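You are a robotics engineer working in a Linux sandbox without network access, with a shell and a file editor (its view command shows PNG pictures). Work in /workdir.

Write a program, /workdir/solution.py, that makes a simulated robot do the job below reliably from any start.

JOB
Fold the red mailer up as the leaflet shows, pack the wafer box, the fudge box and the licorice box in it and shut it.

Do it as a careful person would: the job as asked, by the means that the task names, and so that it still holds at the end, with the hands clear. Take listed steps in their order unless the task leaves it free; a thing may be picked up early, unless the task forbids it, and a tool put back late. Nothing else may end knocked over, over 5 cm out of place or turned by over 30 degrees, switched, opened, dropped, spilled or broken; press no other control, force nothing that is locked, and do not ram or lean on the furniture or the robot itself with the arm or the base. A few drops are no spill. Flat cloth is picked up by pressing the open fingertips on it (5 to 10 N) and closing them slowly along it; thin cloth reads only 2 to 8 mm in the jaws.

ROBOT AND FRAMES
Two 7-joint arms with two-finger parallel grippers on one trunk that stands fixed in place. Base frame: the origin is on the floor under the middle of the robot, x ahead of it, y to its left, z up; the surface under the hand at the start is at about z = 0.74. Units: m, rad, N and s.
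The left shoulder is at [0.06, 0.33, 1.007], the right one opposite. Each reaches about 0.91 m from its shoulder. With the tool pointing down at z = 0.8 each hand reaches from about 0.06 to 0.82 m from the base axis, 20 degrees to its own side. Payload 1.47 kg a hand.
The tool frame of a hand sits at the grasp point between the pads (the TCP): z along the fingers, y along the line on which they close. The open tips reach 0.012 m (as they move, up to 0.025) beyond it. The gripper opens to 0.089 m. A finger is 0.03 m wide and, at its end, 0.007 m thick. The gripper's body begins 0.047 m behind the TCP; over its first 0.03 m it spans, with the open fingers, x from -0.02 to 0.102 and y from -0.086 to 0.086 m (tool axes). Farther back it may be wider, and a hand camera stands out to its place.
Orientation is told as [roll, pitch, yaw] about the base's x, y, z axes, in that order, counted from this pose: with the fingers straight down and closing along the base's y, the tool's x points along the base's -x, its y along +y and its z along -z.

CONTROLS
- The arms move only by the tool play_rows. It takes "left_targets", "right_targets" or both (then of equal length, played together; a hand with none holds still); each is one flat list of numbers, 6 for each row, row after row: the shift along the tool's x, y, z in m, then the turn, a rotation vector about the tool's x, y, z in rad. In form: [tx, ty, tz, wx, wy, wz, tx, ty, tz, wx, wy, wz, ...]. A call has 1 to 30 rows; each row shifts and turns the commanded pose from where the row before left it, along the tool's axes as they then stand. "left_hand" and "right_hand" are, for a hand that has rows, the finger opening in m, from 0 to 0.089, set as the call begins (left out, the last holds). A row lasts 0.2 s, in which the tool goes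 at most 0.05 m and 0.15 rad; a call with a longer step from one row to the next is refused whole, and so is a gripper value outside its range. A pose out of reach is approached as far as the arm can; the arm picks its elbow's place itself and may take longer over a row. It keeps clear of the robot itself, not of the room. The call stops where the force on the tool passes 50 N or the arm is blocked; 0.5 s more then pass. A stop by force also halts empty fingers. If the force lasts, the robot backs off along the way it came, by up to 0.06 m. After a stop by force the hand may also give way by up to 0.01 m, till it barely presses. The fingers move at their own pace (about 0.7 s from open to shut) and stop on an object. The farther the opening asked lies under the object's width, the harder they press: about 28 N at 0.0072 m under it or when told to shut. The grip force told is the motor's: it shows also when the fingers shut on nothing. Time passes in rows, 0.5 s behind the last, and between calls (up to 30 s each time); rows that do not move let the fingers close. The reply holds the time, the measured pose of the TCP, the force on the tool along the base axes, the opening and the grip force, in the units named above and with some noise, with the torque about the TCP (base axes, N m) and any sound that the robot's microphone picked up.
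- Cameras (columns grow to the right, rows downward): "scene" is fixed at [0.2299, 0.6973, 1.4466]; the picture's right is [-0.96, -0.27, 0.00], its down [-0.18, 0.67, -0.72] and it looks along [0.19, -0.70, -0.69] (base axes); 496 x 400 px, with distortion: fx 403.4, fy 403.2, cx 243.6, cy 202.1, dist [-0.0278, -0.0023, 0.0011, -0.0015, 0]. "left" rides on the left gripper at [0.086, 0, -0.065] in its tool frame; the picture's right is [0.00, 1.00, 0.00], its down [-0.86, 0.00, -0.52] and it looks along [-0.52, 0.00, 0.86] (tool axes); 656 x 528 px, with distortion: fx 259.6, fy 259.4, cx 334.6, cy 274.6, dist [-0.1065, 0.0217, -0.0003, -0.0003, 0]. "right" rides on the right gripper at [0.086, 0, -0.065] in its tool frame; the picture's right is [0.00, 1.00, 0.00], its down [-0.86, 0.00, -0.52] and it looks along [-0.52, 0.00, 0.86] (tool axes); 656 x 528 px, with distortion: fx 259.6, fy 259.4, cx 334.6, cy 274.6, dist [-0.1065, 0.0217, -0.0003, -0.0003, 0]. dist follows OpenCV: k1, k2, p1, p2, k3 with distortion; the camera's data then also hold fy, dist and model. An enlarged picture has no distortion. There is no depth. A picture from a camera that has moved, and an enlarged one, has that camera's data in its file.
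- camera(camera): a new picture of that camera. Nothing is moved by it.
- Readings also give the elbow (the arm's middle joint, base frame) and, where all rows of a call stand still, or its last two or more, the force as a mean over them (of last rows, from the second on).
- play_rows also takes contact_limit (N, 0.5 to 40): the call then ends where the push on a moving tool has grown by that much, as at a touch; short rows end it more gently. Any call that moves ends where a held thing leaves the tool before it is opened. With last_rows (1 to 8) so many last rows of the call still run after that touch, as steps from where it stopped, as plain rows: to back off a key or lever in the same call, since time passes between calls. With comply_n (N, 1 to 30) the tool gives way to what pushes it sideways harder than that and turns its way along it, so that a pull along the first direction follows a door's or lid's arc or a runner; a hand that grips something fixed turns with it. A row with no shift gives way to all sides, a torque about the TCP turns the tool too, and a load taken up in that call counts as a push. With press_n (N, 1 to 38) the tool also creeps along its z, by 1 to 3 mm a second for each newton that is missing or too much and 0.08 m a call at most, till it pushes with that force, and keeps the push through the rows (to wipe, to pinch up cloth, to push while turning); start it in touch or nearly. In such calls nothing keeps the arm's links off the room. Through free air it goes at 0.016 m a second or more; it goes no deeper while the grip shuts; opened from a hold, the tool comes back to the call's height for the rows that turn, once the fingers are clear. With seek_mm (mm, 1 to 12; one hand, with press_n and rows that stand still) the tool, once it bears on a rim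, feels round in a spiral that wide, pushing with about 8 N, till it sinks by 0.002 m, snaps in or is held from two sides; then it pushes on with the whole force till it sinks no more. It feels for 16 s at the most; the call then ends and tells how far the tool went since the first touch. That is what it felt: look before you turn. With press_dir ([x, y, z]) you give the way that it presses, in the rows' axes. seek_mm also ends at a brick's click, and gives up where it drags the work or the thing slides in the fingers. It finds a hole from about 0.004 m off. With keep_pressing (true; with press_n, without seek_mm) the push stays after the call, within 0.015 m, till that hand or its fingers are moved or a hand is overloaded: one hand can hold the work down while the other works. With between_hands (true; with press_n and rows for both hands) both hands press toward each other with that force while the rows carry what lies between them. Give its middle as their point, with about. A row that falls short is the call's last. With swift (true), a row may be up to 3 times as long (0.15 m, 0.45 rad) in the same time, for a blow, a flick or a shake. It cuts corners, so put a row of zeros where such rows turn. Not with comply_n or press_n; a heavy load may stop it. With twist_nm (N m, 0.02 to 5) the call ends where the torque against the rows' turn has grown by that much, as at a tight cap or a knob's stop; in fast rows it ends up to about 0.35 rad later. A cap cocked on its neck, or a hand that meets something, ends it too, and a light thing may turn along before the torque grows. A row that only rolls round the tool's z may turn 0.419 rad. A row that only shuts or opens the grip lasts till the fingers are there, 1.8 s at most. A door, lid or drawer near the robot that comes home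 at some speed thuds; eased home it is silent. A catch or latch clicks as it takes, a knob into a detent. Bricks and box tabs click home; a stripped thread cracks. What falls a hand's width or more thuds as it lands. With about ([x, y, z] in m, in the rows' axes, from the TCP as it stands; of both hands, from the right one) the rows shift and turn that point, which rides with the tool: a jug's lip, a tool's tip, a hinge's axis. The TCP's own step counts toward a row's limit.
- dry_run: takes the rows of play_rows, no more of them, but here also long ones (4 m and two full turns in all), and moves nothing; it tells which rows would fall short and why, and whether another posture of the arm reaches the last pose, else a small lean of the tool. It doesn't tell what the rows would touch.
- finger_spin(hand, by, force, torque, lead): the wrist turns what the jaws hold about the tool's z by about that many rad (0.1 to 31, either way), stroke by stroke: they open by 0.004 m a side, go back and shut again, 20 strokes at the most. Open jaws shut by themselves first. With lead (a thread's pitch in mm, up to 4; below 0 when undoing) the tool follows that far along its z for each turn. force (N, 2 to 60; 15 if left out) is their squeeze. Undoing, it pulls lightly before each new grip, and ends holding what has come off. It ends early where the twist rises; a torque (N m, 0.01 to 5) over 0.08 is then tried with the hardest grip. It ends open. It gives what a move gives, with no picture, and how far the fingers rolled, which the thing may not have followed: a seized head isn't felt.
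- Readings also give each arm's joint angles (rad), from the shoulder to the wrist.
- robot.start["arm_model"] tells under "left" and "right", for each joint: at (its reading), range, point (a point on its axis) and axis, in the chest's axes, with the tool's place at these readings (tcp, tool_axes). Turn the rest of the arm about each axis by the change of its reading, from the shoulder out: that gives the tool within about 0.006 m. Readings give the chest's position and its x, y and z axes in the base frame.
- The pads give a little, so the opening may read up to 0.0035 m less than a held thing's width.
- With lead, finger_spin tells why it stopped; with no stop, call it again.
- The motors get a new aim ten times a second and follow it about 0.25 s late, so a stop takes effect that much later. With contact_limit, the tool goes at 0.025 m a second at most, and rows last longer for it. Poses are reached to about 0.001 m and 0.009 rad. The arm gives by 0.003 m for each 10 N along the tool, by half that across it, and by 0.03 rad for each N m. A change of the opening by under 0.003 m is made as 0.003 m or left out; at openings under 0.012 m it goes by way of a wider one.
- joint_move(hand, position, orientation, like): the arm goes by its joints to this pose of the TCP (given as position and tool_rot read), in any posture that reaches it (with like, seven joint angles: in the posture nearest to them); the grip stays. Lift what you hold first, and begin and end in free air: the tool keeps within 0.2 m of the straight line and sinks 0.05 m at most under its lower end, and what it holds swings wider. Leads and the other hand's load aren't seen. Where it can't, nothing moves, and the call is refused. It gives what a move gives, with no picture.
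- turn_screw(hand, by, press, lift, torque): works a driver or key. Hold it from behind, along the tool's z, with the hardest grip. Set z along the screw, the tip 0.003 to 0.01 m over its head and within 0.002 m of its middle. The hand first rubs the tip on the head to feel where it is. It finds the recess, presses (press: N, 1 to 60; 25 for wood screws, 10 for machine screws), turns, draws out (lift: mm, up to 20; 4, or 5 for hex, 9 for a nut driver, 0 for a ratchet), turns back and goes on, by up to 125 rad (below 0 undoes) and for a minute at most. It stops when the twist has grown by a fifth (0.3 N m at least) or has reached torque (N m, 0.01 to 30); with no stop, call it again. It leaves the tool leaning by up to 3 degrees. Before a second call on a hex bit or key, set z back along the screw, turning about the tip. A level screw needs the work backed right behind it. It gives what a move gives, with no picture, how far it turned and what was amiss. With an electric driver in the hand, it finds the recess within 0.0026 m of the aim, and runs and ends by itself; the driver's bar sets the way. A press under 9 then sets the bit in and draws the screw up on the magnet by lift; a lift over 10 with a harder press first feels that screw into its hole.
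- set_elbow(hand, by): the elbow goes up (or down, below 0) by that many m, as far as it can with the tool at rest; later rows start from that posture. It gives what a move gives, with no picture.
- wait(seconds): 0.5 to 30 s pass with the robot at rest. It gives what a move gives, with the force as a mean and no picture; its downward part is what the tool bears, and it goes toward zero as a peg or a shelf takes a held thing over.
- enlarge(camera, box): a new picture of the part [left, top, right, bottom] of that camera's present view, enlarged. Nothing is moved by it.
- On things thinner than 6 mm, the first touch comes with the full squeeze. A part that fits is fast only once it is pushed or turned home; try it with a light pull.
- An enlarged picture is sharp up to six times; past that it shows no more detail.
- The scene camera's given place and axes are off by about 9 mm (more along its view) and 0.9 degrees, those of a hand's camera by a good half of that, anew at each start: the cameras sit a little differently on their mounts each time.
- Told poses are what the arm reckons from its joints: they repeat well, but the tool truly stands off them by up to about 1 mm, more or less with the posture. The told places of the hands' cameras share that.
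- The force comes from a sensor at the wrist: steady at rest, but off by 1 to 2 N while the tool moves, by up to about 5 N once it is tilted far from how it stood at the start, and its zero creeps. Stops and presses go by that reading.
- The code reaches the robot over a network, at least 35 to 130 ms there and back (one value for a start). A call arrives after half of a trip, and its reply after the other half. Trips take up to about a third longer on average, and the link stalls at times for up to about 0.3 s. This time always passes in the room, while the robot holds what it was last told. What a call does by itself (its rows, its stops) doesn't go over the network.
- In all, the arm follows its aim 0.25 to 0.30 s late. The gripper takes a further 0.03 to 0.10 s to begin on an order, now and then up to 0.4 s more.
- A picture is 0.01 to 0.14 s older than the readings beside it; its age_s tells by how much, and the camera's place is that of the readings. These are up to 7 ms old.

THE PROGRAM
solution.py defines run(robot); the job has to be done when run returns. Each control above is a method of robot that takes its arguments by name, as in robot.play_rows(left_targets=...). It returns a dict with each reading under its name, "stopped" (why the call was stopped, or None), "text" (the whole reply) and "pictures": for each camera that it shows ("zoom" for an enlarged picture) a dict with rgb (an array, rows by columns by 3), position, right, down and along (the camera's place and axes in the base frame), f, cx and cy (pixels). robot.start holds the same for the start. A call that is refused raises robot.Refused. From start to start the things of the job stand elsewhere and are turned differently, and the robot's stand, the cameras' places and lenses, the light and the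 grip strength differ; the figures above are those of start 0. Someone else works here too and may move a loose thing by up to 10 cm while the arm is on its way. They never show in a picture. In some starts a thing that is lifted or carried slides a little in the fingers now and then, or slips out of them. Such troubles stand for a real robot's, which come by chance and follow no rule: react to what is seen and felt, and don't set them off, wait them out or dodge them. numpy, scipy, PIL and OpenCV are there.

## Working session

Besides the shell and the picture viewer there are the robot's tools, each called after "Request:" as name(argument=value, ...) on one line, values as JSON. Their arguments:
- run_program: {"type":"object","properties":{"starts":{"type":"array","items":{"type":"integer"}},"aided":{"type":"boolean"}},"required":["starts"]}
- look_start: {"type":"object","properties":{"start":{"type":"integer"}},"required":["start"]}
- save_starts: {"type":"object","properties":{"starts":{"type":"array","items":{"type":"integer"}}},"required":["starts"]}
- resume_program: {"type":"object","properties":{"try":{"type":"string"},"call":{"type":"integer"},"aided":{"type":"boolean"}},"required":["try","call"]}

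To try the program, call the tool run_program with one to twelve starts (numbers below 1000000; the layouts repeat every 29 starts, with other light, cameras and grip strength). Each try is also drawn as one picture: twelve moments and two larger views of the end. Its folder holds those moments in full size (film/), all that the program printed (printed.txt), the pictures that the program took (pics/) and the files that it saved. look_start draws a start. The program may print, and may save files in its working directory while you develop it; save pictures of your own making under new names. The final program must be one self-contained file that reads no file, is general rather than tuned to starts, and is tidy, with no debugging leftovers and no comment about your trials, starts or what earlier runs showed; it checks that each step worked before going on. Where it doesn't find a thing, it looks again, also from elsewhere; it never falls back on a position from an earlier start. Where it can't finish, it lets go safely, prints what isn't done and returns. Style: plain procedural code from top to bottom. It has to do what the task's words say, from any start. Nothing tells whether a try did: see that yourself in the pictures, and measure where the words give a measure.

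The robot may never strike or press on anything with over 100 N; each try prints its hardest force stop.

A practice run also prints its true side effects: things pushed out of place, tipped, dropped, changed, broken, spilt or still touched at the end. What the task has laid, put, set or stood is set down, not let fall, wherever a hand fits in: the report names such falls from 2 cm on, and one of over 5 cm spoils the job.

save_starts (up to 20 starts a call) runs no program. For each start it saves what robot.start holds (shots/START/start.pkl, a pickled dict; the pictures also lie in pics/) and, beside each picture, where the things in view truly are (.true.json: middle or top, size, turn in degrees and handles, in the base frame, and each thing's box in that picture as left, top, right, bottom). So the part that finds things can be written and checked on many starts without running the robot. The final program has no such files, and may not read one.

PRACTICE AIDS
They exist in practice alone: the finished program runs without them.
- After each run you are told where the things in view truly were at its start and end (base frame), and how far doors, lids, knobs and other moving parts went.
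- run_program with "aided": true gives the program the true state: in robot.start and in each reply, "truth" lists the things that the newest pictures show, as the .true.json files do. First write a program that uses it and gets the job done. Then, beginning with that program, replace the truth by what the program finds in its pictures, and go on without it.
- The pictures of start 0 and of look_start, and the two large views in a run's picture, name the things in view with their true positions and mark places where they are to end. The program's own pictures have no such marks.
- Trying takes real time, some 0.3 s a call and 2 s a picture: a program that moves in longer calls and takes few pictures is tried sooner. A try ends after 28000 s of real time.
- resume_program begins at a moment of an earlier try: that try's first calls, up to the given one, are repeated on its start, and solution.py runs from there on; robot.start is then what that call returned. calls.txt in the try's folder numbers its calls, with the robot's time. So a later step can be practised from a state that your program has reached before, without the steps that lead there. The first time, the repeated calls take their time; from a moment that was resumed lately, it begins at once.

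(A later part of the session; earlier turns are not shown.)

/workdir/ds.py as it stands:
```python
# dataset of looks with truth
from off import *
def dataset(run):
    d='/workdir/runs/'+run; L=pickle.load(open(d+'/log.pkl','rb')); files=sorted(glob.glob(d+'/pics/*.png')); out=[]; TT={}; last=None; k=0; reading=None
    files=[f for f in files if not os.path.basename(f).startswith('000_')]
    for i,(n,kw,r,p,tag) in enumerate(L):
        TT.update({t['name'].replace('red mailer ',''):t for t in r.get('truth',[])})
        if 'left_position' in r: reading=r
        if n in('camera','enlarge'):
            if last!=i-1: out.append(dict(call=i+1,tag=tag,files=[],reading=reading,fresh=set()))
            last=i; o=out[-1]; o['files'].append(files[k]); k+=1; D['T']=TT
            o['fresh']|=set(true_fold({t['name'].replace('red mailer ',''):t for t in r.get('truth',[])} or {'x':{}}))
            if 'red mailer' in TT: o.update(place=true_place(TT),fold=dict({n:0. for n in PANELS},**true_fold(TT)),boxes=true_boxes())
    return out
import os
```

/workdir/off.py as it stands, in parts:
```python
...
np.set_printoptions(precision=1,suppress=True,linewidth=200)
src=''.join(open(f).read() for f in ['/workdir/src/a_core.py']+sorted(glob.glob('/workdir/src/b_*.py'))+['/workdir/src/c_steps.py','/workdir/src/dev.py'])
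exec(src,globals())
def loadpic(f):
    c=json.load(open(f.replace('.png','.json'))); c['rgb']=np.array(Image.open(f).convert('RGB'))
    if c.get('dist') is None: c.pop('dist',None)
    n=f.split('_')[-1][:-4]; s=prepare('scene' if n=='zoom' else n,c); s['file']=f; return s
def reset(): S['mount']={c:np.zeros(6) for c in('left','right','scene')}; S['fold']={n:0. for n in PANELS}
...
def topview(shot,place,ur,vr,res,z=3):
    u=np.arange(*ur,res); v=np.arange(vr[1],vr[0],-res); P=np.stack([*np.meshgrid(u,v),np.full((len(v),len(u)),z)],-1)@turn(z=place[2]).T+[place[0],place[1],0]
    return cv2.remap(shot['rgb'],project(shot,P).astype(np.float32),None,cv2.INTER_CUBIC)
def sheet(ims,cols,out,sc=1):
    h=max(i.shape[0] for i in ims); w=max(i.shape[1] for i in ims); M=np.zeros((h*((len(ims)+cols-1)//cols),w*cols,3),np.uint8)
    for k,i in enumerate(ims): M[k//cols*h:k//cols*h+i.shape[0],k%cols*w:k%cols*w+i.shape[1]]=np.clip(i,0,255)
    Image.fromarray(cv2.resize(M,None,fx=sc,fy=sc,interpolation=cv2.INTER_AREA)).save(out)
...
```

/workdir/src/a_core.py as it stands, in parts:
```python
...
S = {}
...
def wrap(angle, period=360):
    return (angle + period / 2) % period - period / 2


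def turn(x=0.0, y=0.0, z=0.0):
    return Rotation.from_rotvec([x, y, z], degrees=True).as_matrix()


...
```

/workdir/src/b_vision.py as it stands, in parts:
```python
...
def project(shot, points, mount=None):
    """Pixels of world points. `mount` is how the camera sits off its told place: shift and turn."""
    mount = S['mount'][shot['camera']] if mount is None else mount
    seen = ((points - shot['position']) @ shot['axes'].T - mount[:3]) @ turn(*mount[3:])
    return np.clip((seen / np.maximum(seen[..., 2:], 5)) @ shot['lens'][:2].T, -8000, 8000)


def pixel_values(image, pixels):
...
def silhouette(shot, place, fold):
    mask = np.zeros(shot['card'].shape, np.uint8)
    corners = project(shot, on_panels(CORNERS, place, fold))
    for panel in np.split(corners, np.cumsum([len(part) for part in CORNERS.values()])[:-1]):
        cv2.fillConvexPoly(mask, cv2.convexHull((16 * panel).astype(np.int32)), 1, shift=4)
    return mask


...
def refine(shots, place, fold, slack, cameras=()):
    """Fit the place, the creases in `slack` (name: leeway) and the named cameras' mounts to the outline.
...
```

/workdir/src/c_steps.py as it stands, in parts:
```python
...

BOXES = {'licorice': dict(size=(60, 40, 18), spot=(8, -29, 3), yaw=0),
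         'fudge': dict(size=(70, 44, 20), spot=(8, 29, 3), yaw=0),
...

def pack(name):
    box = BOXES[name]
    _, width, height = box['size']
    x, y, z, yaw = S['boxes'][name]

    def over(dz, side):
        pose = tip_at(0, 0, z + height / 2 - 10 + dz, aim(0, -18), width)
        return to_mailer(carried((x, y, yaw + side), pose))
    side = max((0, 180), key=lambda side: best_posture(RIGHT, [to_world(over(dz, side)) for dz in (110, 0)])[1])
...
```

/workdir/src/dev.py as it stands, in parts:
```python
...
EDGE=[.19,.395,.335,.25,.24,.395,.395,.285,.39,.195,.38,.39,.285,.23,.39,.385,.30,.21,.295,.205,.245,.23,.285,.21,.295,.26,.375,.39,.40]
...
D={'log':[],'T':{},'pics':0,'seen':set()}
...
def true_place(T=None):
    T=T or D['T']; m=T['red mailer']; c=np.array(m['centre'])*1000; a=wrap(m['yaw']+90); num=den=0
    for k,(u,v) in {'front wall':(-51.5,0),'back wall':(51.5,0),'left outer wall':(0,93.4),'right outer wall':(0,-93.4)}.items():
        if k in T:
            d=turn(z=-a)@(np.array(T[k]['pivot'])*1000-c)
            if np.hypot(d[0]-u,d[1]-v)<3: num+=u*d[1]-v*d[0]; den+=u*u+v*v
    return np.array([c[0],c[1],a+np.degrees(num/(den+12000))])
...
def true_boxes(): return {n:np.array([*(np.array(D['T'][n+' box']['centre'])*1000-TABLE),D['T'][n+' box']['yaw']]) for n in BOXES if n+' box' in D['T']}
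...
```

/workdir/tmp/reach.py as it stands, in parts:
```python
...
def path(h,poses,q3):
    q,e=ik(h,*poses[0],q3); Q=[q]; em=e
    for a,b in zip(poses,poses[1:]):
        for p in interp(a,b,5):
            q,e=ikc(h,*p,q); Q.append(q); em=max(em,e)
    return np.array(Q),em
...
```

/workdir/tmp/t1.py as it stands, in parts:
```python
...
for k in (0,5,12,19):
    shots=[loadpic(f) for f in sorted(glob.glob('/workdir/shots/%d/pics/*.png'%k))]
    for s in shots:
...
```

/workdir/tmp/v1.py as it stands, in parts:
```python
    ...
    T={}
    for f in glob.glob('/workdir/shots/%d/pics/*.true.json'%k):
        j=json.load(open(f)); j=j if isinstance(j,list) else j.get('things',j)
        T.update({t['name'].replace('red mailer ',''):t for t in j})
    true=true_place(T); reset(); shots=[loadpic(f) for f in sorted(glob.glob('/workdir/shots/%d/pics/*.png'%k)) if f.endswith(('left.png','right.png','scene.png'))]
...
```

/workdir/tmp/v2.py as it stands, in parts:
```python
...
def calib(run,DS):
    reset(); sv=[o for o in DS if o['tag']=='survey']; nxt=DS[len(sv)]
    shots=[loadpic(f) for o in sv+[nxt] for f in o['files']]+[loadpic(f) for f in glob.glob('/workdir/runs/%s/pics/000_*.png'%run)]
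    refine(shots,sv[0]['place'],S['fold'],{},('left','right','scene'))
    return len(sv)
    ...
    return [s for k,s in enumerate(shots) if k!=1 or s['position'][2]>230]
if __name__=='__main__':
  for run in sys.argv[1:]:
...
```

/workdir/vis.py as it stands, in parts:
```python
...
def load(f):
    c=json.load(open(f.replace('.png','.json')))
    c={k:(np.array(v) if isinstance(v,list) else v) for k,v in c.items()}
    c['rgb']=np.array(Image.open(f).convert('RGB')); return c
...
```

View /workdir/tmp/a.png

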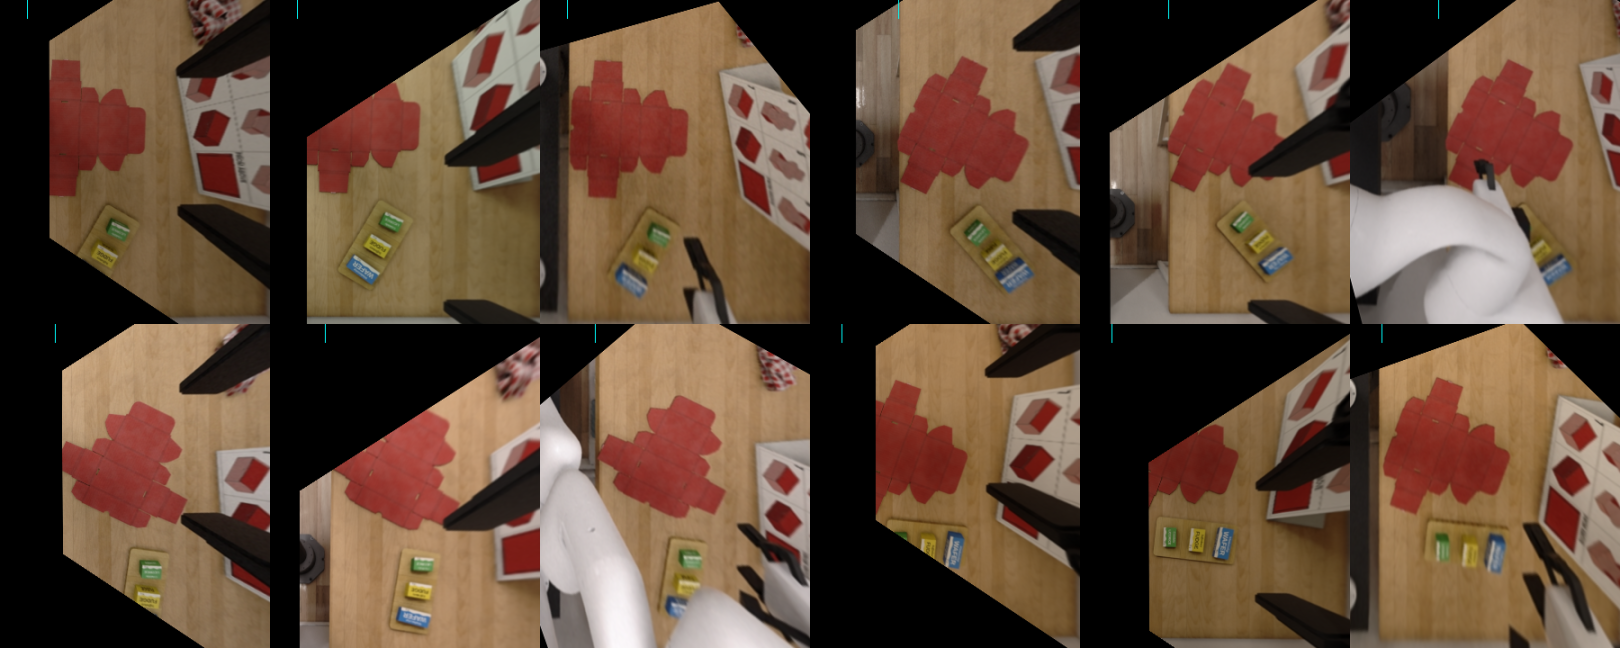

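```bash
cd /workdir && cat > tmp/t2.py <<'E'
import sys; sys.path.insert(0,'/workdir')
from off import *
def truth(k):
    T={}
    for f in glob.glob('/workdir/shots/%d/pics/*.true.json'%k):
        j=json.load(open(f)); j=j if isinstance(j,list) else j.get('things',j)
        T.update({t['name'].replace('red mailer ',''):t for t in j})
    D['T']=T; return T
if __name__=='__main__':
  W=[];C=[];ims=[]
  for k in range(29):
    T=truth(k); p=true_place(T); B=true_boxes()
    for f in sorted(glob.glob('/workdir/shots/%d/pics/*.png'%k)):
        s=loadpic(f); m=silhouette(s,p,S['fold']); ring=(cv2.dilate(m,np.ones((41,41)))>0)&~(cv2.dilate(m,np.ones((17,17)))>0); inner=cv2.erode(m,np.ones((15,15)))>0
        r,g,b=s['rgb'].transpose(2,0,1); red=(r-g)/(r+g+12); yel=(g-b)/(g+b+12)
        sel=ring&(yel>0.08)&(r>40)&(red<0.27); W.append([np.median(red[sel]),np.median(yel[sel]),np.median(r[sel])])
        sel=inner&(red>0.2)
        if sel.sum()>50: C.append([np.median(red[sel]),np.median(yel[sel]),np.median(r[sel])])
        if s['camera']=='right' and k%2==0 and k<24:
            b=B['fudge']; ims.append(topview(s,(b[0],b[1],b[3]+90),(-150,150),(-75,75),0.8,28))
  np.set_printoptions(precision=2)
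  print(np.percentile(W,[0,10,50,90,100],axis=0).T); print(np.percentile(C,[0,10,50,90,100],axis=0).T); sheet(ims,4,'tmp/a.png')
E
python3 tmp/t2.py
```

```text
[[  0.07   0.1    0.11   0.13   0.15]
 [  0.14   0.15   0.18   0.21   0.29]
 [116.36 129.36 149.62 177.03 202.45]]
[[  0.36   0.38   0.43   0.47   0.51]
 [  0.04   0.06   0.09   0.12   0.14]
 [103.37 114.46 135.95 159.11 179.63]]
```

View /workdir/tmp/a.png

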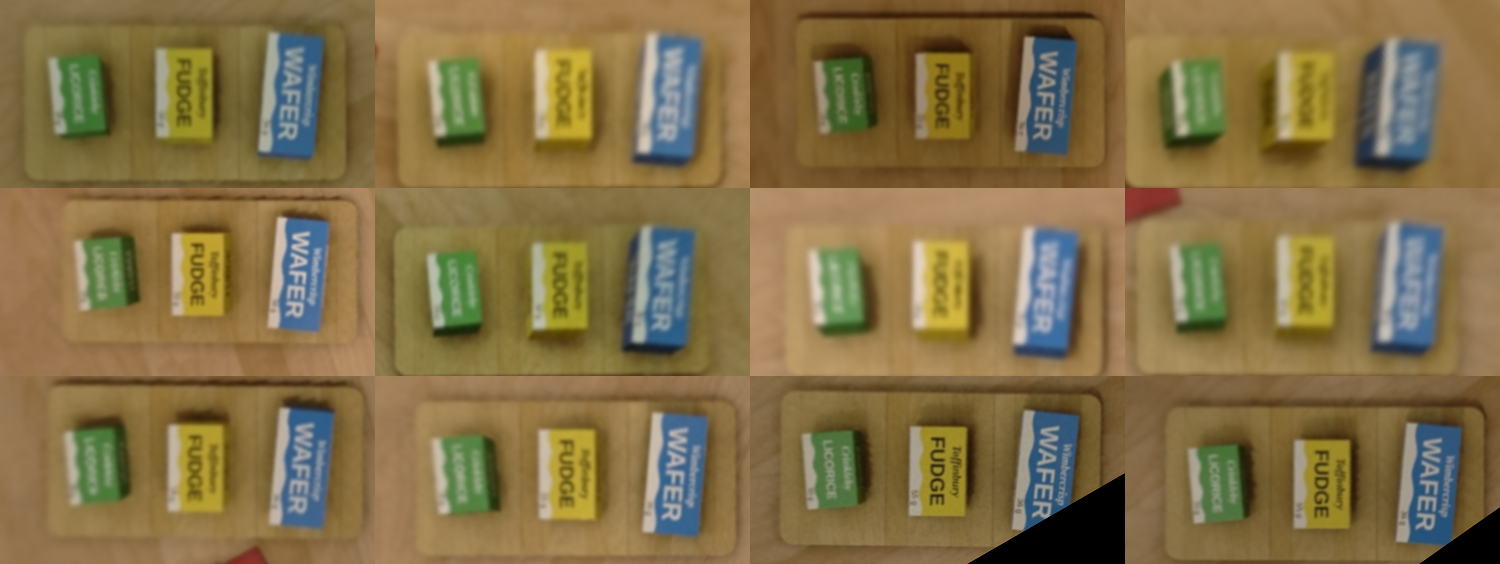

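```bash
cd /workdir && cat > tmp/t3.py <<'E'
import sys; sys.path.insert(0,'/workdir'); sys.path.insert(0,'/workdir/tmp')
from t2 import *
np.set_printoptions(precision=2)
R={}
def ch(rgb): l=np.log(rgb+6); return np.stack([l[...,0]-l[...,1],l[...,1]-l[...,2]],-1)
for k in range(29):
    T=truth(k); B=true_boxes()
    for f in sorted(glob.glob('/workdir/shots/%d/pics/*right.png'%k)):
        s=loadpic(f); b=B['fudge']; big=topview(s,(b[0],b[1],0),(-200,200),(-200,200),4,0); c=ch(big); ok=(big[...,0]>45)&(c[...,0]>0.05)&(c[...,0]<0.5)&(c[...,1]>0.2); ref=np.median(c[ok],0); R.setdefault('ref',[]).append(ref)
        for n,b in B.items():
            im=topview(s,(b[0],b[1],b[3]),(-25,25),(-15,15),1,28)
            if im.min()<1 or im.mean()<35: continue
            c=ch(im).reshape(-1,2)-ref
            key={'wafer':-c[:,1],'fudge':c[:,1],'licorice':-c[:,0]}[n]; R.setdefault(n,[]).append(np.median(c[key>np.percentile(key,50)],0))
        b=B['fudge']; im=topview(s,(b[0],b[1],b[3]),(-50,50),(35,50),1,9); R.setdefault('board',[]).append(np.median(ch(im).reshape(-1,2)-ref,0))
        im=topview(s,(b[0],b[1],b[3]),(-30,30),(-25,25),1,28); c=ch(im).reshape(-1,2)-ref; R.setdefault('white',[]).append(np.median(c[c[:,1]<np.percentile(c[:,1],8)],0))
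for n,v in R.items(): print(n,len(v),np.percentile(v,[0,50,100],axis=0).T.round(2).tolist())
E
python3 tmp/t3.py
```

```text
ref 29 [[0.14, 0.23, 0.3], [0.31, 0.42, 0.61]]
licorice 29 [[-0.74, -0.56, -0.4], [0.02, 0.2, 0.32]]
fudge 29 [[-0.11, -0.08, -0.07], [0.46, 0.79, 0.92]]
wafer 29 [[-0.7, -0.52, -0.38], [-0.82, -0.63, -0.52]]
board 29 [[-0.06, -0.03, -0.01], [0.11, 0.17, 0.45]]
white 29 [[-0.18, -0.16, -0.14], [-0.43, -0.29, -0.01]]/workdir/tmp/t3.py:5: RuntimeWarning: invalid value encountered in log
  def ch(rgb): l=np.log(rgb+6); return np.stack([l[...,0]-l[...,1],l[...,1]-l[...,2]],-1)
```

```bash
cd /workdir && cat > src/b_world.py <<'E'


# ---------------------------------------------------------------- the boxes and the table

BOXES = {'licorice': dict(size=(60, 40, 18), tint=(-0.56, 0.2), spot=(8, -29, 3), yaw=0),
         'fudge': dict(size=(70, 44, 20), tint=(-0.08, 0.8), spot=(8, 29, 3), yaw=0),
         'wafer': dict(size=(95, 44, 18), tint=(-0.52, -0.63), spot=(0, 0, 25), yaw=90)}


def from_above(shot, image, xs, ys, z=0):
    """The image laid out on a level plane: a row for each y and a column for each x."""
    return pixel_values(image, project(shot, np.stack(np.broadcast_arrays(xs, ys[:, None], z), -1)))


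def box_votes(shot, name):
    """Where a picture has this box's own colour, and how much each pixel is like the box rather than what it lies on."""
    logs = np.log(shot['rgb'] + 6)
    tints = logs[..., :2] - logs[..., 1:]
    tints = tints - np.median(tints[shot['wood']], axis=0)
    off = lambda tint: np.linalg.norm(tints - tint, axis=2)
    own, white, table, board = off(BOXES[name]['tint']), off((-0.16, -0.32)), off((0, 0)), off((-0.03, 0.18))
    likeness = np.clip((np.minimum(table, board) - np.minimum(own, white + 0.5 * (shot['rgb'][..., 0] < 60))) / 0.15, -1, 1)
    return (own < 0.3) & ~shot['card'], np.where(shot['card'], -1, likeness)


def box_mask(shot, size, box):
    corners = np.array([[u, v, z] for u in (-0.5, 0.5) for v in (-0.5, 0.5) for z in (-0.5, 0.5)]) * size @ turn(z=box[3]).T + box[:3]
    mask = np.zeros(shot['card'].shape, np.uint8)
    return cv2.fillConvexPoly(mask, cv2.convexHull((16 * project(shot, corners)).astype(np.int32)), 1, shift=4) > 0


def find_box(shots, name):
    """Middle and yaw of a box in the world frame, or None if the pictures do not show it."""
    size = BOXES[name]['size']
    votes = [box_votes(shot, name) for shot in shots]
    xs, ys = np.arange(S['table'][0], 950, 4), np.arange(-560, 500, 4)
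    seen = [cv2.blur(from_above(shot, own.astype(np.float32), xs, ys, 22), (11, 11)) for shot, (own, _) in zip(shots, votes)]
    row, column = np.unravel_index(np.argmax(sum(seen)), seen[0].shape)
    views = [(shot, likeness) for shot, (_, likeness), share in zip(shots, votes, seen) if share[row, column] > 0.25]
    if not views:
        return None
    score = lambda box: sum(likeness[box_mask(shot, size, box)].sum() for shot, likeness in views)
    box = max((np.array([xs[column], ys[row], 9 + size[2] / 2, yaw]) for yaw in range(0, 180, 10)), key=score)
    sight = min((shot['position'] - box[:3] for shot, _ in views), key=np.linalg.norm)
    ways = np.array([[1, 0, 0, 0], [0, 1, 0, 0], [0, 0, 0, 1], [*sight / sight[2], 0]])
    for step in (6, 6, 4, 4, 4, 2, 2, 2, 1, 1, 1, 0.5, 0.5):
        for way in ways[:3 if step > 4 else 4]:
            box = max((box, box + step * way, box - step * way), key=score)
    box[2] = max(box[2], size[2] / 2)
    return box if score(box) > 0.4 * sum(box_mask(shot, size, box).sum() for shot, _ in views) else None


def table_limits(shots):
    """The x of the table's near edge, and of the nearest thing that stands behind the mailer."""
    xs, ys = np.arange(60, 1000, 3), np.arange(-300, 500, 6)
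    contrast, blocked = np.zeros(len(xs)), 0
    for shot in shots:
        colours, wood = from_above(shot, shot['rgb'], xs, ys), from_above(shot, shot['wood'], xs, ys)
        change = np.linalg.norm(np.roll(np.log(colours + 6), -2, 1) - np.roll(np.log(colours + 6), 2, 1), axis=2)
        usable = np.roll(wood, -3, 1) & (np.roll(colours[..., 0], 3, 1) > 0)
        contrast += [min(np.median(change[rows, k]), 0.5) if rows.sum() > 25 else 0 for k, rows in enumerate(usable.T)]
        mailer = from_above(shot, silhouette(shot, S['place'], S['fold']), xs, ys) > 0
        blocked = blocked + np.where(wood | mailer, -1, colours[..., 0] > 45)
    blocked = cv2.erode((blocked > 0).astype(np.uint8), np.ones((5, 5)))[(ys > 60) & (ys < 340)].any(0)
    behind = xs[blocked & (xs > S['place'][0] + 100)]
    S['debug'] = np.sort(contrast[xs < S['place'][0] - 40])[::-1][[0, 8]]
    return xs[np.argmax(contrast * (xs < S['place'][0] - 40))], np.min(behind, initial=1000) - 6
E
python3 - <<'E'
p='/workdir/src/c_steps.py'; s=open(p).read()
i=s.index("BOXES = {"); j=s.index("def pack(")
s=s[:i]+s[j:]; open(p,'w').write(s)
E
cat > tmp/t4.py <<'E'
import sys; sys.path.insert(0,'/workdir'); sys.path.insert(0,'/workdir/tmp')
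from t2 import *
for k in range(29):
    T=truth(k); B=true_boxes(); reset(); shots=[loadpic(f) for f in sorted(glob.glob('/workdir/shots/%d/pics/*.png'%k))]
    S['place'],_,_=refine(shots,true_place(T),S['fold'],{},('left','right','scene')); t=time.time()
    S['table']=table_limits(shots); o='%d edge %d far+%d %s'%(k,S['table'][0]-EDGE[k]*1000,S['table'][1]-EDGE[k]*1000,S['debug'].round(2).tolist()); S['table']=(EDGE[k]*1000,0)
    for n,b in B.items():
        e=find_box(shots,n); o+=' None' if e is None else ' %s'%[int(round(x)) for x in (*(e-b)[:3],wrap(e[3]-b[3],180))]
    print(o,'%.1fs'%(time.time()-t))
E
python3 tmp/t4.py
```

```text
0 edge -31 far+509 [0.5, 0.5] [1, 0, 0, 0] [0, -2, -4, 0] [-1, 0, 2, 0] 0.8s
1 edge 1 far+502 [1.5, 0.8] [-1, -2, 0, -4] None [0, 0, 2, 0] 0.7s
2 edge 13 far+544 [1.0, 0.55] [0, -1, -2, -1] [2, -4, -3, 1] [4, -2, -4, 0] 0.6s
3 edge -82 far+545 [0.5, 0.5] [-1, 2, -4, -2] [0, 0, 0, -1] [-1, 0, 0, -1] 0.7s
4 edge 87 far+498 [0.65, 0.5] [2, 2, 0, 3] [1, 1, -1, 1] [0, 1, 1, 0] 0.7s
5 edge 1 far+445 [1.38, 0.81] [3, -1, -2, -5] None [0, -2, 0, 0] 0.7s
6 edge 7 far+487 [1.5, 0.67] [2, 0, 0, -2] None [1, -1, 1, -1] 0.7s
7 edge 12 far+465 [1.5, 0.5] [3, -1, -2, -2] [0, 0, -2, -1] [1, 2, 2, -1] 0.6s
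8 edge 6 far+468 [1.34, 0.71] [4, -3, -6, 0] [0, -1, -6, 0] [-1, 1, -1, 0] 0.7s
9 edge 90 far+567 [0.51, 0.42] [2, -1, -2, 0] [0, -3, -4, 1] [-1, 0, 2, 0] 0.7s
10 edge -32 far+475 [1.5, 0.58] [2, 0, -1, 0] [2, 1, -2, 1] [2, 0, 2, 0] 0.7s
11 edge 3 far+516 [1.17, 0.68] [4, -2, 0, 7] [3, -3, -4, 0] [2, -1, 0, 0] 0.7s
12 edge 12 far+549 [1.0, 0.5] [3, 0, 0, 4] [2, -3, -4, 0] [-1, -2, 2, 0] 0.7s
13 edge 16 far+526 [1.0, 0.51] [0, 0, 0, -4] [1, -1, -2, 1] [-1, 0, 1, 0] 0.7s
14 edge 12 far+504 [1.37, 0.71] [2, -1, -2, 4] None [2, 0, 0, 0] 0.7s
15 edge 8 far+536 [1.5, 0.61] [4, 1, 0, 0] [3, 1, -2, -1] [6, 0, 0, 2] 0.7s
16 edge -6 far+504 [1.5, 0.5] [2, -1, -1, 0] [0, -1, -3, -1] [-1, 1, 0, 0] 0.7s
17 edge -51 far+492 [0.5, 0.5] [-2, 0, 2, 0] None [-2, 1, 2, -1] 0.7s
18 edge 2 far+503 [1.46, 0.5] [3, 0, -1, 2] [3, -2, -4, 0] [-1, 1, 1, 0] 0.7s
19 edge -46 far+551 [0.5, 0.5] [-1, 1, -2, 0] [1, 0, -2, -2] [-1, 1, 2, -1] 0.7s
20 edge 85 far+454 [0.74, 0.5] [0, 0, 0, 0] [-1, -2, 1, -2] [-1, -1, 1, 0] 0.7s
21 edge 16 far+493 [1.0, 0.5] [0, -2, 0, -2] [-1, 0, -1, -1] [0, -3, 6, 0] 0.7s
22 edge 12 far+513 [1.0, 0.5] [1, 0, 0, 0] [1, -2, 0, 0] [-1, -2, 1, 0] 0.7s
23 edge -48 far+522 [0.5, 0.5] [0, -1, 1, 0] [-6, 0, 8, 0] [0, 1, -1, 1] 0.7s
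24 edge 8 far+512 [0.79, 0.38] [1, 1, -1, -2] [2, 0, -2, 0] [1, 1, 1, 0] 0.7s
25 edge 43 far+523 [1.36, 0.5] [0, -1, -1, 2] [0, -2, -4, 0] [0, -2, -1, 0] 0.7s
26 edge -30 far+420 [1.0, 0.45] [1, 1, 0, 3] [1, -1, -4, 2] [0, 0, 0, 0] 0.7s
27 edge 6 far+525 [1.46, 0.58] [3, 0, -3, 2] [4, 0, -4, 0] [3, -1, 0, 1] 0.7s
28 edge -4 far+446 [1.26, 0.61] [1, -3, -4, -4] [1, -2, -2, 0] [1, -2, -2, 0] 0.7s
```

```bash
cd /workdir && python3 - <<'E'
p='/workdir/src/b_world.py'; s=open(p).read()
s=s.replace('''        usable = np.roll(wood, -3, 1) & (np.roll(colours[..., 0], 3, 1) > 0)
        contrast += [min(np.median(change[rows, k]), 0.5) if rows.sum() > 25 else 0 for k, rows in enumerate(usable.T)]
        mailer = from_above(shot, silhouette(shot, S['place'], S['fold']), xs, ys) > 0
''','''        mailer = from_above(shot, silhouette(shot, S['place'], S['fold']), xs, ys) > 0
        usable = np.roll(wood, -2, 1) & np.roll((colours[..., 0] > 0) & ~mailer, 6, 1)
        contrast += np.tanh([3 * np.median(change[rows, k]) if rows.sum() > 25 else 0 for k, rows in enumerate(usable.T)]) ** 2
''')
s=s.replace("    return box if score(box) > 0.4 *","    S['debug'] = score(box) / sum(box_mask(shot, size, box).sum() for shot, _ in views), len(views)\n    return box if score(box) > 0.4 *")
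open(p,'w').write(s)
E
cat > tmp/t5.py <<'E'
import sys; sys.path.insert(0,'/workdir'); sys.path.insert(0,'/workdir/tmp')
from t2 import *
from v2 import *
o=[]
for k in range(29):
    T=truth(k); B=true_boxes(); reset(); shots=[loadpic(f) for f in sorted(glob.glob('/workdir/shots/%d/pics/*.png'%k))]
    S['place'],_,_=refine(shots,true_place(T),S['fold'],{},('left','right','scene'))
    S['table']=table_limits(shots); e=S['table'][0]-EDGE[k]*1000; S['table']=(EDGE[k]*1000,0); find_box(shots,'fudge'); o.append('%d:%d %.2f/%d'%(k,e,*S['debug']))
print(' | '.join(o))
for run,k in (('085_start1',1),('085_start17',17)):
    DS=dataset(run); n=calib(run,DS); S['place']=DS[0]['place']; shots=[loadpic(f) for o in DS[:n+1] for f in o['files']]
    S['table']=table_limits(shots); print(S['table'],EDGE[k],S['debug'])
    for n_,b in DS[n]['boxes'].items(): e=find_box(shots,n_); print('  ',n_,e if e is None else e-b,S['debug'])
    names=list(BOXES)
    for j,o in enumerate([o for o in DS if o['tag']=='pack:job']):
        n_=names[j//2]; b=o['boxes'][n_]; e=find_box([loadpic(o['files'][0])],n_); print('  close',n_,e if e is None else (e-b).round(1),S['debug'])
E
python3 tmp/t5.py
```

```text
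0:-25 0.74/3 | 1:1 0.24/3 | 2:16 0.74/1 | 3:-76 0.67/3 | 4:-63 0.81/3 | 5:1 0.18/3 | 6:7 0.21/3 | 7:12 0.77/2 | 8:6 0.70/3 | 9:3 0.79/3 | 10:-32 0.61/2 | 11:3 0.68/3 | 12:15 0.43/3 | 13:22 0.74/3 | 14:12 0.20/3 | 15:14 0.63/3 | 16:0 0.74/3 | 17:-48 0.28/3 | 18:2 0.66/3 | 19:-7 0.75/3 | 20:85 0.73/2 | 21:16 0.69/3 | 22:9 0.72/2 | 23:-36 0.73/2 | 24:5 0.65/3 | 25:37 0.69/2 | 26:-30 0.50/2 | 27:9 0.65/3 | 28:-4 0.61/3
(np.int64(399), np.int64(891)) 0.395 [4.7 1.4]
   licorice [  0.1 -13.2  -5.  184. ] (np.float64(0.4350355887676594), 2)
   fudge None (np.float64(0.1126511184357282), 2)
   wafer [ -0.3  -2.2   1.  181. ] (np.float64(0.9194987221610935), 2)
  close licorice [ -1.5  -3.4  -4.  180. ] (np.float64(0.8952631218380189), 1)
  close licorice None (np.float64(0.2788191500384882), 1)
  close fudge [  2.7   0.5   5.  179.5] (np.float64(0.6779156088849622), 1)
  close fudge [34.3  5.4 -3.   5. ] (np.float64(0.40674429902334613), 1)
  close wafer [ -0.5   1.   10.  178.5] (np.float64(0.7858293666394442), 1)
  close wafer [-0.2  6.4 -1.  -1. ] (np.float64(0.8490509994896752), 1)
(np.int64(195), np.int64(702)) 0.21 [9.6 1.4]
   licorice [  0.   0.   0. 180.] (np.float64(0.7081222876281952), 4)
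   fudge [ -0.6   1.   -0.5 179.5] (np.float64(0.5134781728528269), 4)
   wafer [  0.4   0.2   2.  181. ] (np.float64(0.864205733597733), 7)
  close licorice [ -4.1   2.4  -7.  180. ] (np.float64(0.8778568141396582), 1)
  close licorice [21.2 -3.9 -3.   1. ] (np.float64(0.5118890761494089), 1)
  close fudge None (np.float64(0.1156519666313513), 1)
  close fudge [  0.6 -14.1   7.5 -92.5] (np.float64(0.420310121587572), 1)
  close wafer [  1.2  -0.7   0.5 180.5] (np.float64(0.9705252037372512), 1)
  close wafer [ 3.9  8.3 -5.5 -1. ] (np.float64(0.9486125574001079), 1)
```

```bash
cd /workdir && cat > tmp/t6.py <<'E'
import sys; sys.path.insert(0,'/workdir'); sys.path.insert(0,'/workdir/tmp')
from v2 import *
ims=[]
for run,k in (('085_start1',1),('085_start17',17)):
    DS=dataset(run); n=calib(run,DS); names=list(BOXES); row=[]
    for j,o in enumerate([o for o in DS if o['tag']=='pack:job']):
        n_=names[j//2]; b=o['boxes'][n_]; s=loadpic(o['files'][0]); own,like=box_votes(s,n_); m=box_mask(s,BOXES[n_]['size'],b); c=project(s,b[:3])
        A=np.array([[1,0,125-c[0]],[0,1,125-c[1]]]); v=np.repeat((like[...,None]+1)*127,3,2); v[own,2]=0
        cv2.drawContours(v,cv2.findContours(m.astype(np.uint8),cv2.RETR_LIST,cv2.CHAIN_APPROX_NONE)[0],-1,(255,0,0),1)
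        ims.append(cv2.warpAffine(s['rgb']*1.3,A,(250,250))); row.append(cv2.warpAffine(v,A,(250,250)))
    ims+=row
sheet(ims,6,'tmp/a.png')
E
python3 tmp/t6.py
```

```text
(no output)
```

View /workdir/tmp/a.png

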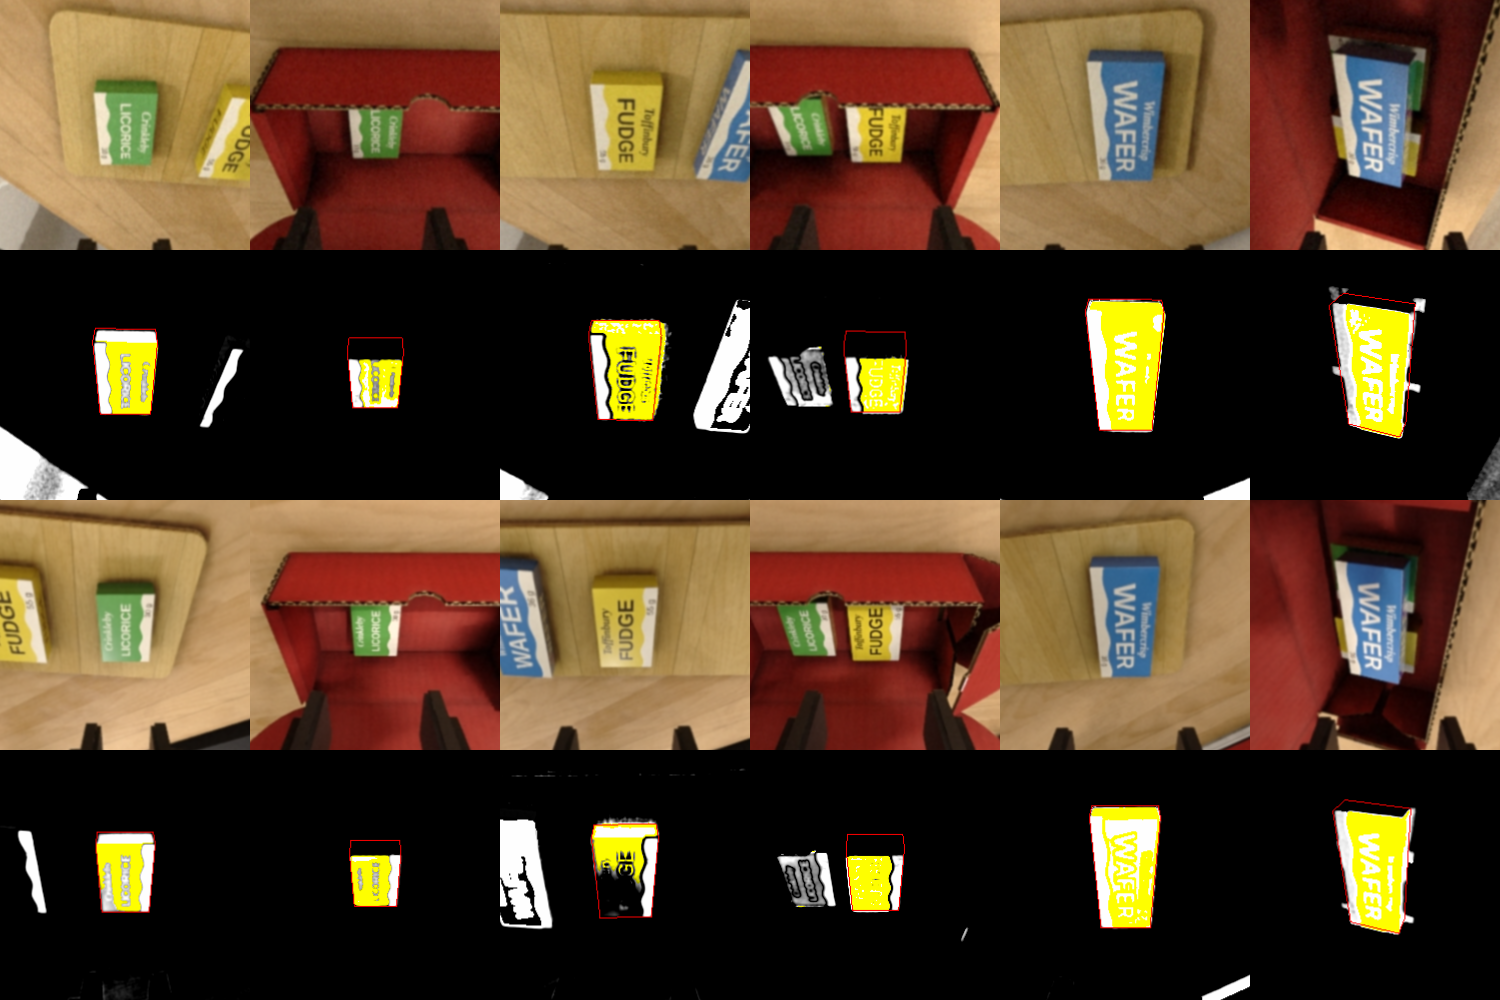

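```bash
cd /workdir && python3 - <<'E'
p='/workdir/src/b_world.py'; s=open(p).read()
i=s.index("def box_votes"); j=s.index("def table_limits")
s=s[:i]+'''def box_votes(shot, name):
    """Where a picture has this box's own colour, and how much each pixel is like the box rather than what it lies on."""
    logs = np.log(shot['rgb'] + 6)
    tints = logs[..., :2] - logs[..., 1:]
    tints = tints - np.median(tints[shot['wood']], axis=0)
    off = lambda tint: np.linalg.norm(tints - tint, axis=2)
    own, white, table, board = off(BOXES[name]['tint']), off((-0.16, -0.32)), off((0, 0)), off((-0.03, 0.18))
    likeness = np.clip((np.minimum(table, board) - np.minimum(own, white + (shot['rgb'][..., 0] < 60))) / 0.1 + 0.3, -0.3, 1)
    return (own < 0.35) & ~shot['card'], np.where(shot['card'], -0.3, likeness)


def box_mask(shot, name, box):
    corners = np.array([[u, v, z] for u in (-0.5, 0.5) for v in (-0.5, 0.5) for z in (-0.5, 0.5)]) * BOXES[name]['size']
    outline = cv2.convexHull((16 * project(shot, corners @ turn(z=box[3]).T + box[:3])).astype(np.int32))
    return cv2.fillConvexPoly(np.zeros(shot['card'].shape, np.uint8), outline, 1, shift=4) > 0


def find_box(shots, name):
    """Middle and yaw of a box that lies on the board or the table, or None if the pictures do not show it."""
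    votes = [box_votes(shot, name) for shot in shots]
    xs, ys = np.arange(S['table'][0], 950, 4), np.arange(-560, 500, 4)
    seen = [cv2.blur(from_above(shot, own.astype(np.float32), xs, ys, 22), (11, 11)) for shot, (own, _) in zip(shots, votes)]
    row, column = np.unravel_index(np.argmax(sum(seen)), seen[0].shape)
    views = [(shot, likeness) for shot, (_, likeness), share in zip(shots, votes, seen) if share[row, column] > 0.15]
    if not views:
        return None
    score = lambda box: sum(likeness[box_mask(shot, name, box)].sum() for shot, likeness in views)
    fits = []
    for height in np.array([9, 0]) + BOXES[name]['size'][2] / 2:
        starts = [np.array([xs[column] + dx, ys[row] + dy, height, yaw]) for yaw in range(0, 180, 15) for dx in (-9, 0, 9) for dy in (-9, 0, 9)]
        box = max(starts, key=score)
        for step in (6, 6, 4, 4, 2, 2, 2, 1, 1, 1, 0.5, 0.5):
            for way in np.eye(4)[[0, 1, 3]]:
                box = max((box, box + step * way, box - step * way), key=score)
        fits.append(box)
    box = fits[int(score(fits[1]) > 1.02 * score(fits[0]))]
    S['debug'] = round(score(box) / sum(box_mask(shot, name, box).sum() for shot, _ in views), 2), len(views), round(score(fits[1]) / score(fits[0]), 3)
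    return box if score(box) > 0.3 * sum(box_mask(shot, name, box).sum() for shot, _ in views) else None


'''+s[j:]
open(p,'w').write(s)
E
cat > tmp/t5.py <<'E'
import sys; sys.path.insert(0,'/workdir'); sys.path.insert(0,'/workdir/tmp')
from t2 import *
from v2 import *
o=[]
for k in range(29):
    T=truth(k); B=true_boxes(); reset(); shots=[loadpic(f) for f in sorted(glob.glob('/workdir/shots/%d/pics/*.png'%k))]
    S['place'],_,_=refine(shots,true_place(T),S['fold'],{},('left','right','scene'))
    S['table']=(EDGE[k]*1000,0)
    for n,b in B.items():
        e=find_box(shots,n)
        if e is None or np.abs(e-b)[:3].max()>4 or abs(wrap(e[3]-b[3],180))>5 or S['debug'][0]<0.5: o.append('%d %s %s %s'%(k,n,e if e is None else (e-b).round(0),list(map(float,S['debug']))))
print(' | '.join(o))
for run,k in (('085_start1',1),('085_start17',17)):
    DS=dataset(run); n=calib(run,DS); S['place']=DS[0]['place']; shots=[loadpic(f) for o in DS[:n+1] for f in o['files']]
    S['table']=table_limits(shots); t=time.time()
    for n_,b in DS[n]['boxes'].items(): e=find_box(shots,n_); print('  ',n_,e if e is None else e-b,list(map(float,S['debug'])),end='')
    names=list(BOXES); print(time.time()-t)
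    for j,o in enumerate([o for o in DS if o['tag']=='pack:job']):
        n_=names[j//2]; b=o['boxes'][n_]; s=loadpic(o['files'][0])
        if j%2: print('in tray %.2f'%np.mean(box_votes(s,n_)[1][box_mask(s,n_,b)]))
        else: e=find_box([s],n_); print('  close',n_,e if e is None else (e-b).round(1),list(map(float,S['debug'])),end=' ')
E
python3 tmp/t5.py
```

```text
2 fudge [  0.  -4.   0. 181.] [0.82, 1.0, 0.991] | 5 licorice [  2.  -2.   0. 174.] [0.77, 2.0, 0.966] | 14 fudge [  6.  -7.  -9. 178.] [0.65, 3.0, 1.03] | 15 wafer [  4.   0.   0. 184.] [0.63, 3.0, 0.91] | 17 fudge [ -2.   2.   0. 180.] [0.49, 3.0, 0.996] | 23 fudge [-3. -2.  0. -6.] [0.82, 2.0, 0.97]
   licorice [ -1.  -3.   0. 186.] [0.65, 2.0, 0.979]   fudge [ 18.    0.    0.  265.5] [0.41, 2.0, 1.006]   wafer [  0.  -3.   0. 180.] [0.94, 2.0, 0.934]1.4661247730255127
  close licorice [ -0.5  -1.5   0.  179.5] [0.93, 1.0, 0.96] in tray 0.49
  close fudge [  1.5  -0.5   0.  179. ] [0.82, 1.0, 0.92] in tray 0.48
  close wafer [ -3.  -3.   0. 179.] [0.97, 1.0, 0.981] in tray 0.82
   licorice [  0.   0.   0. 180.] [0.85, 4.0, 0.878]   fudge [ -1.   0.   0. 180.] [0.53, 5.0, 0.997]   wafer [  1.   0.   0. 181.] [0.9, 7.0, 0.866]2.9509828090667725
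  close licorice [ -1.    0.5   0.  180. ] [0.91, 1.0, 0.996] in tray 0.63
  close fudge [  1.  -2.   0. 182.] [0.42, 1.0, 0.891] in tray 0.55
  close wafer [  0.5   0.    0.  180.5] [0.97, 1.0, 0.939] in tray 0.84
```

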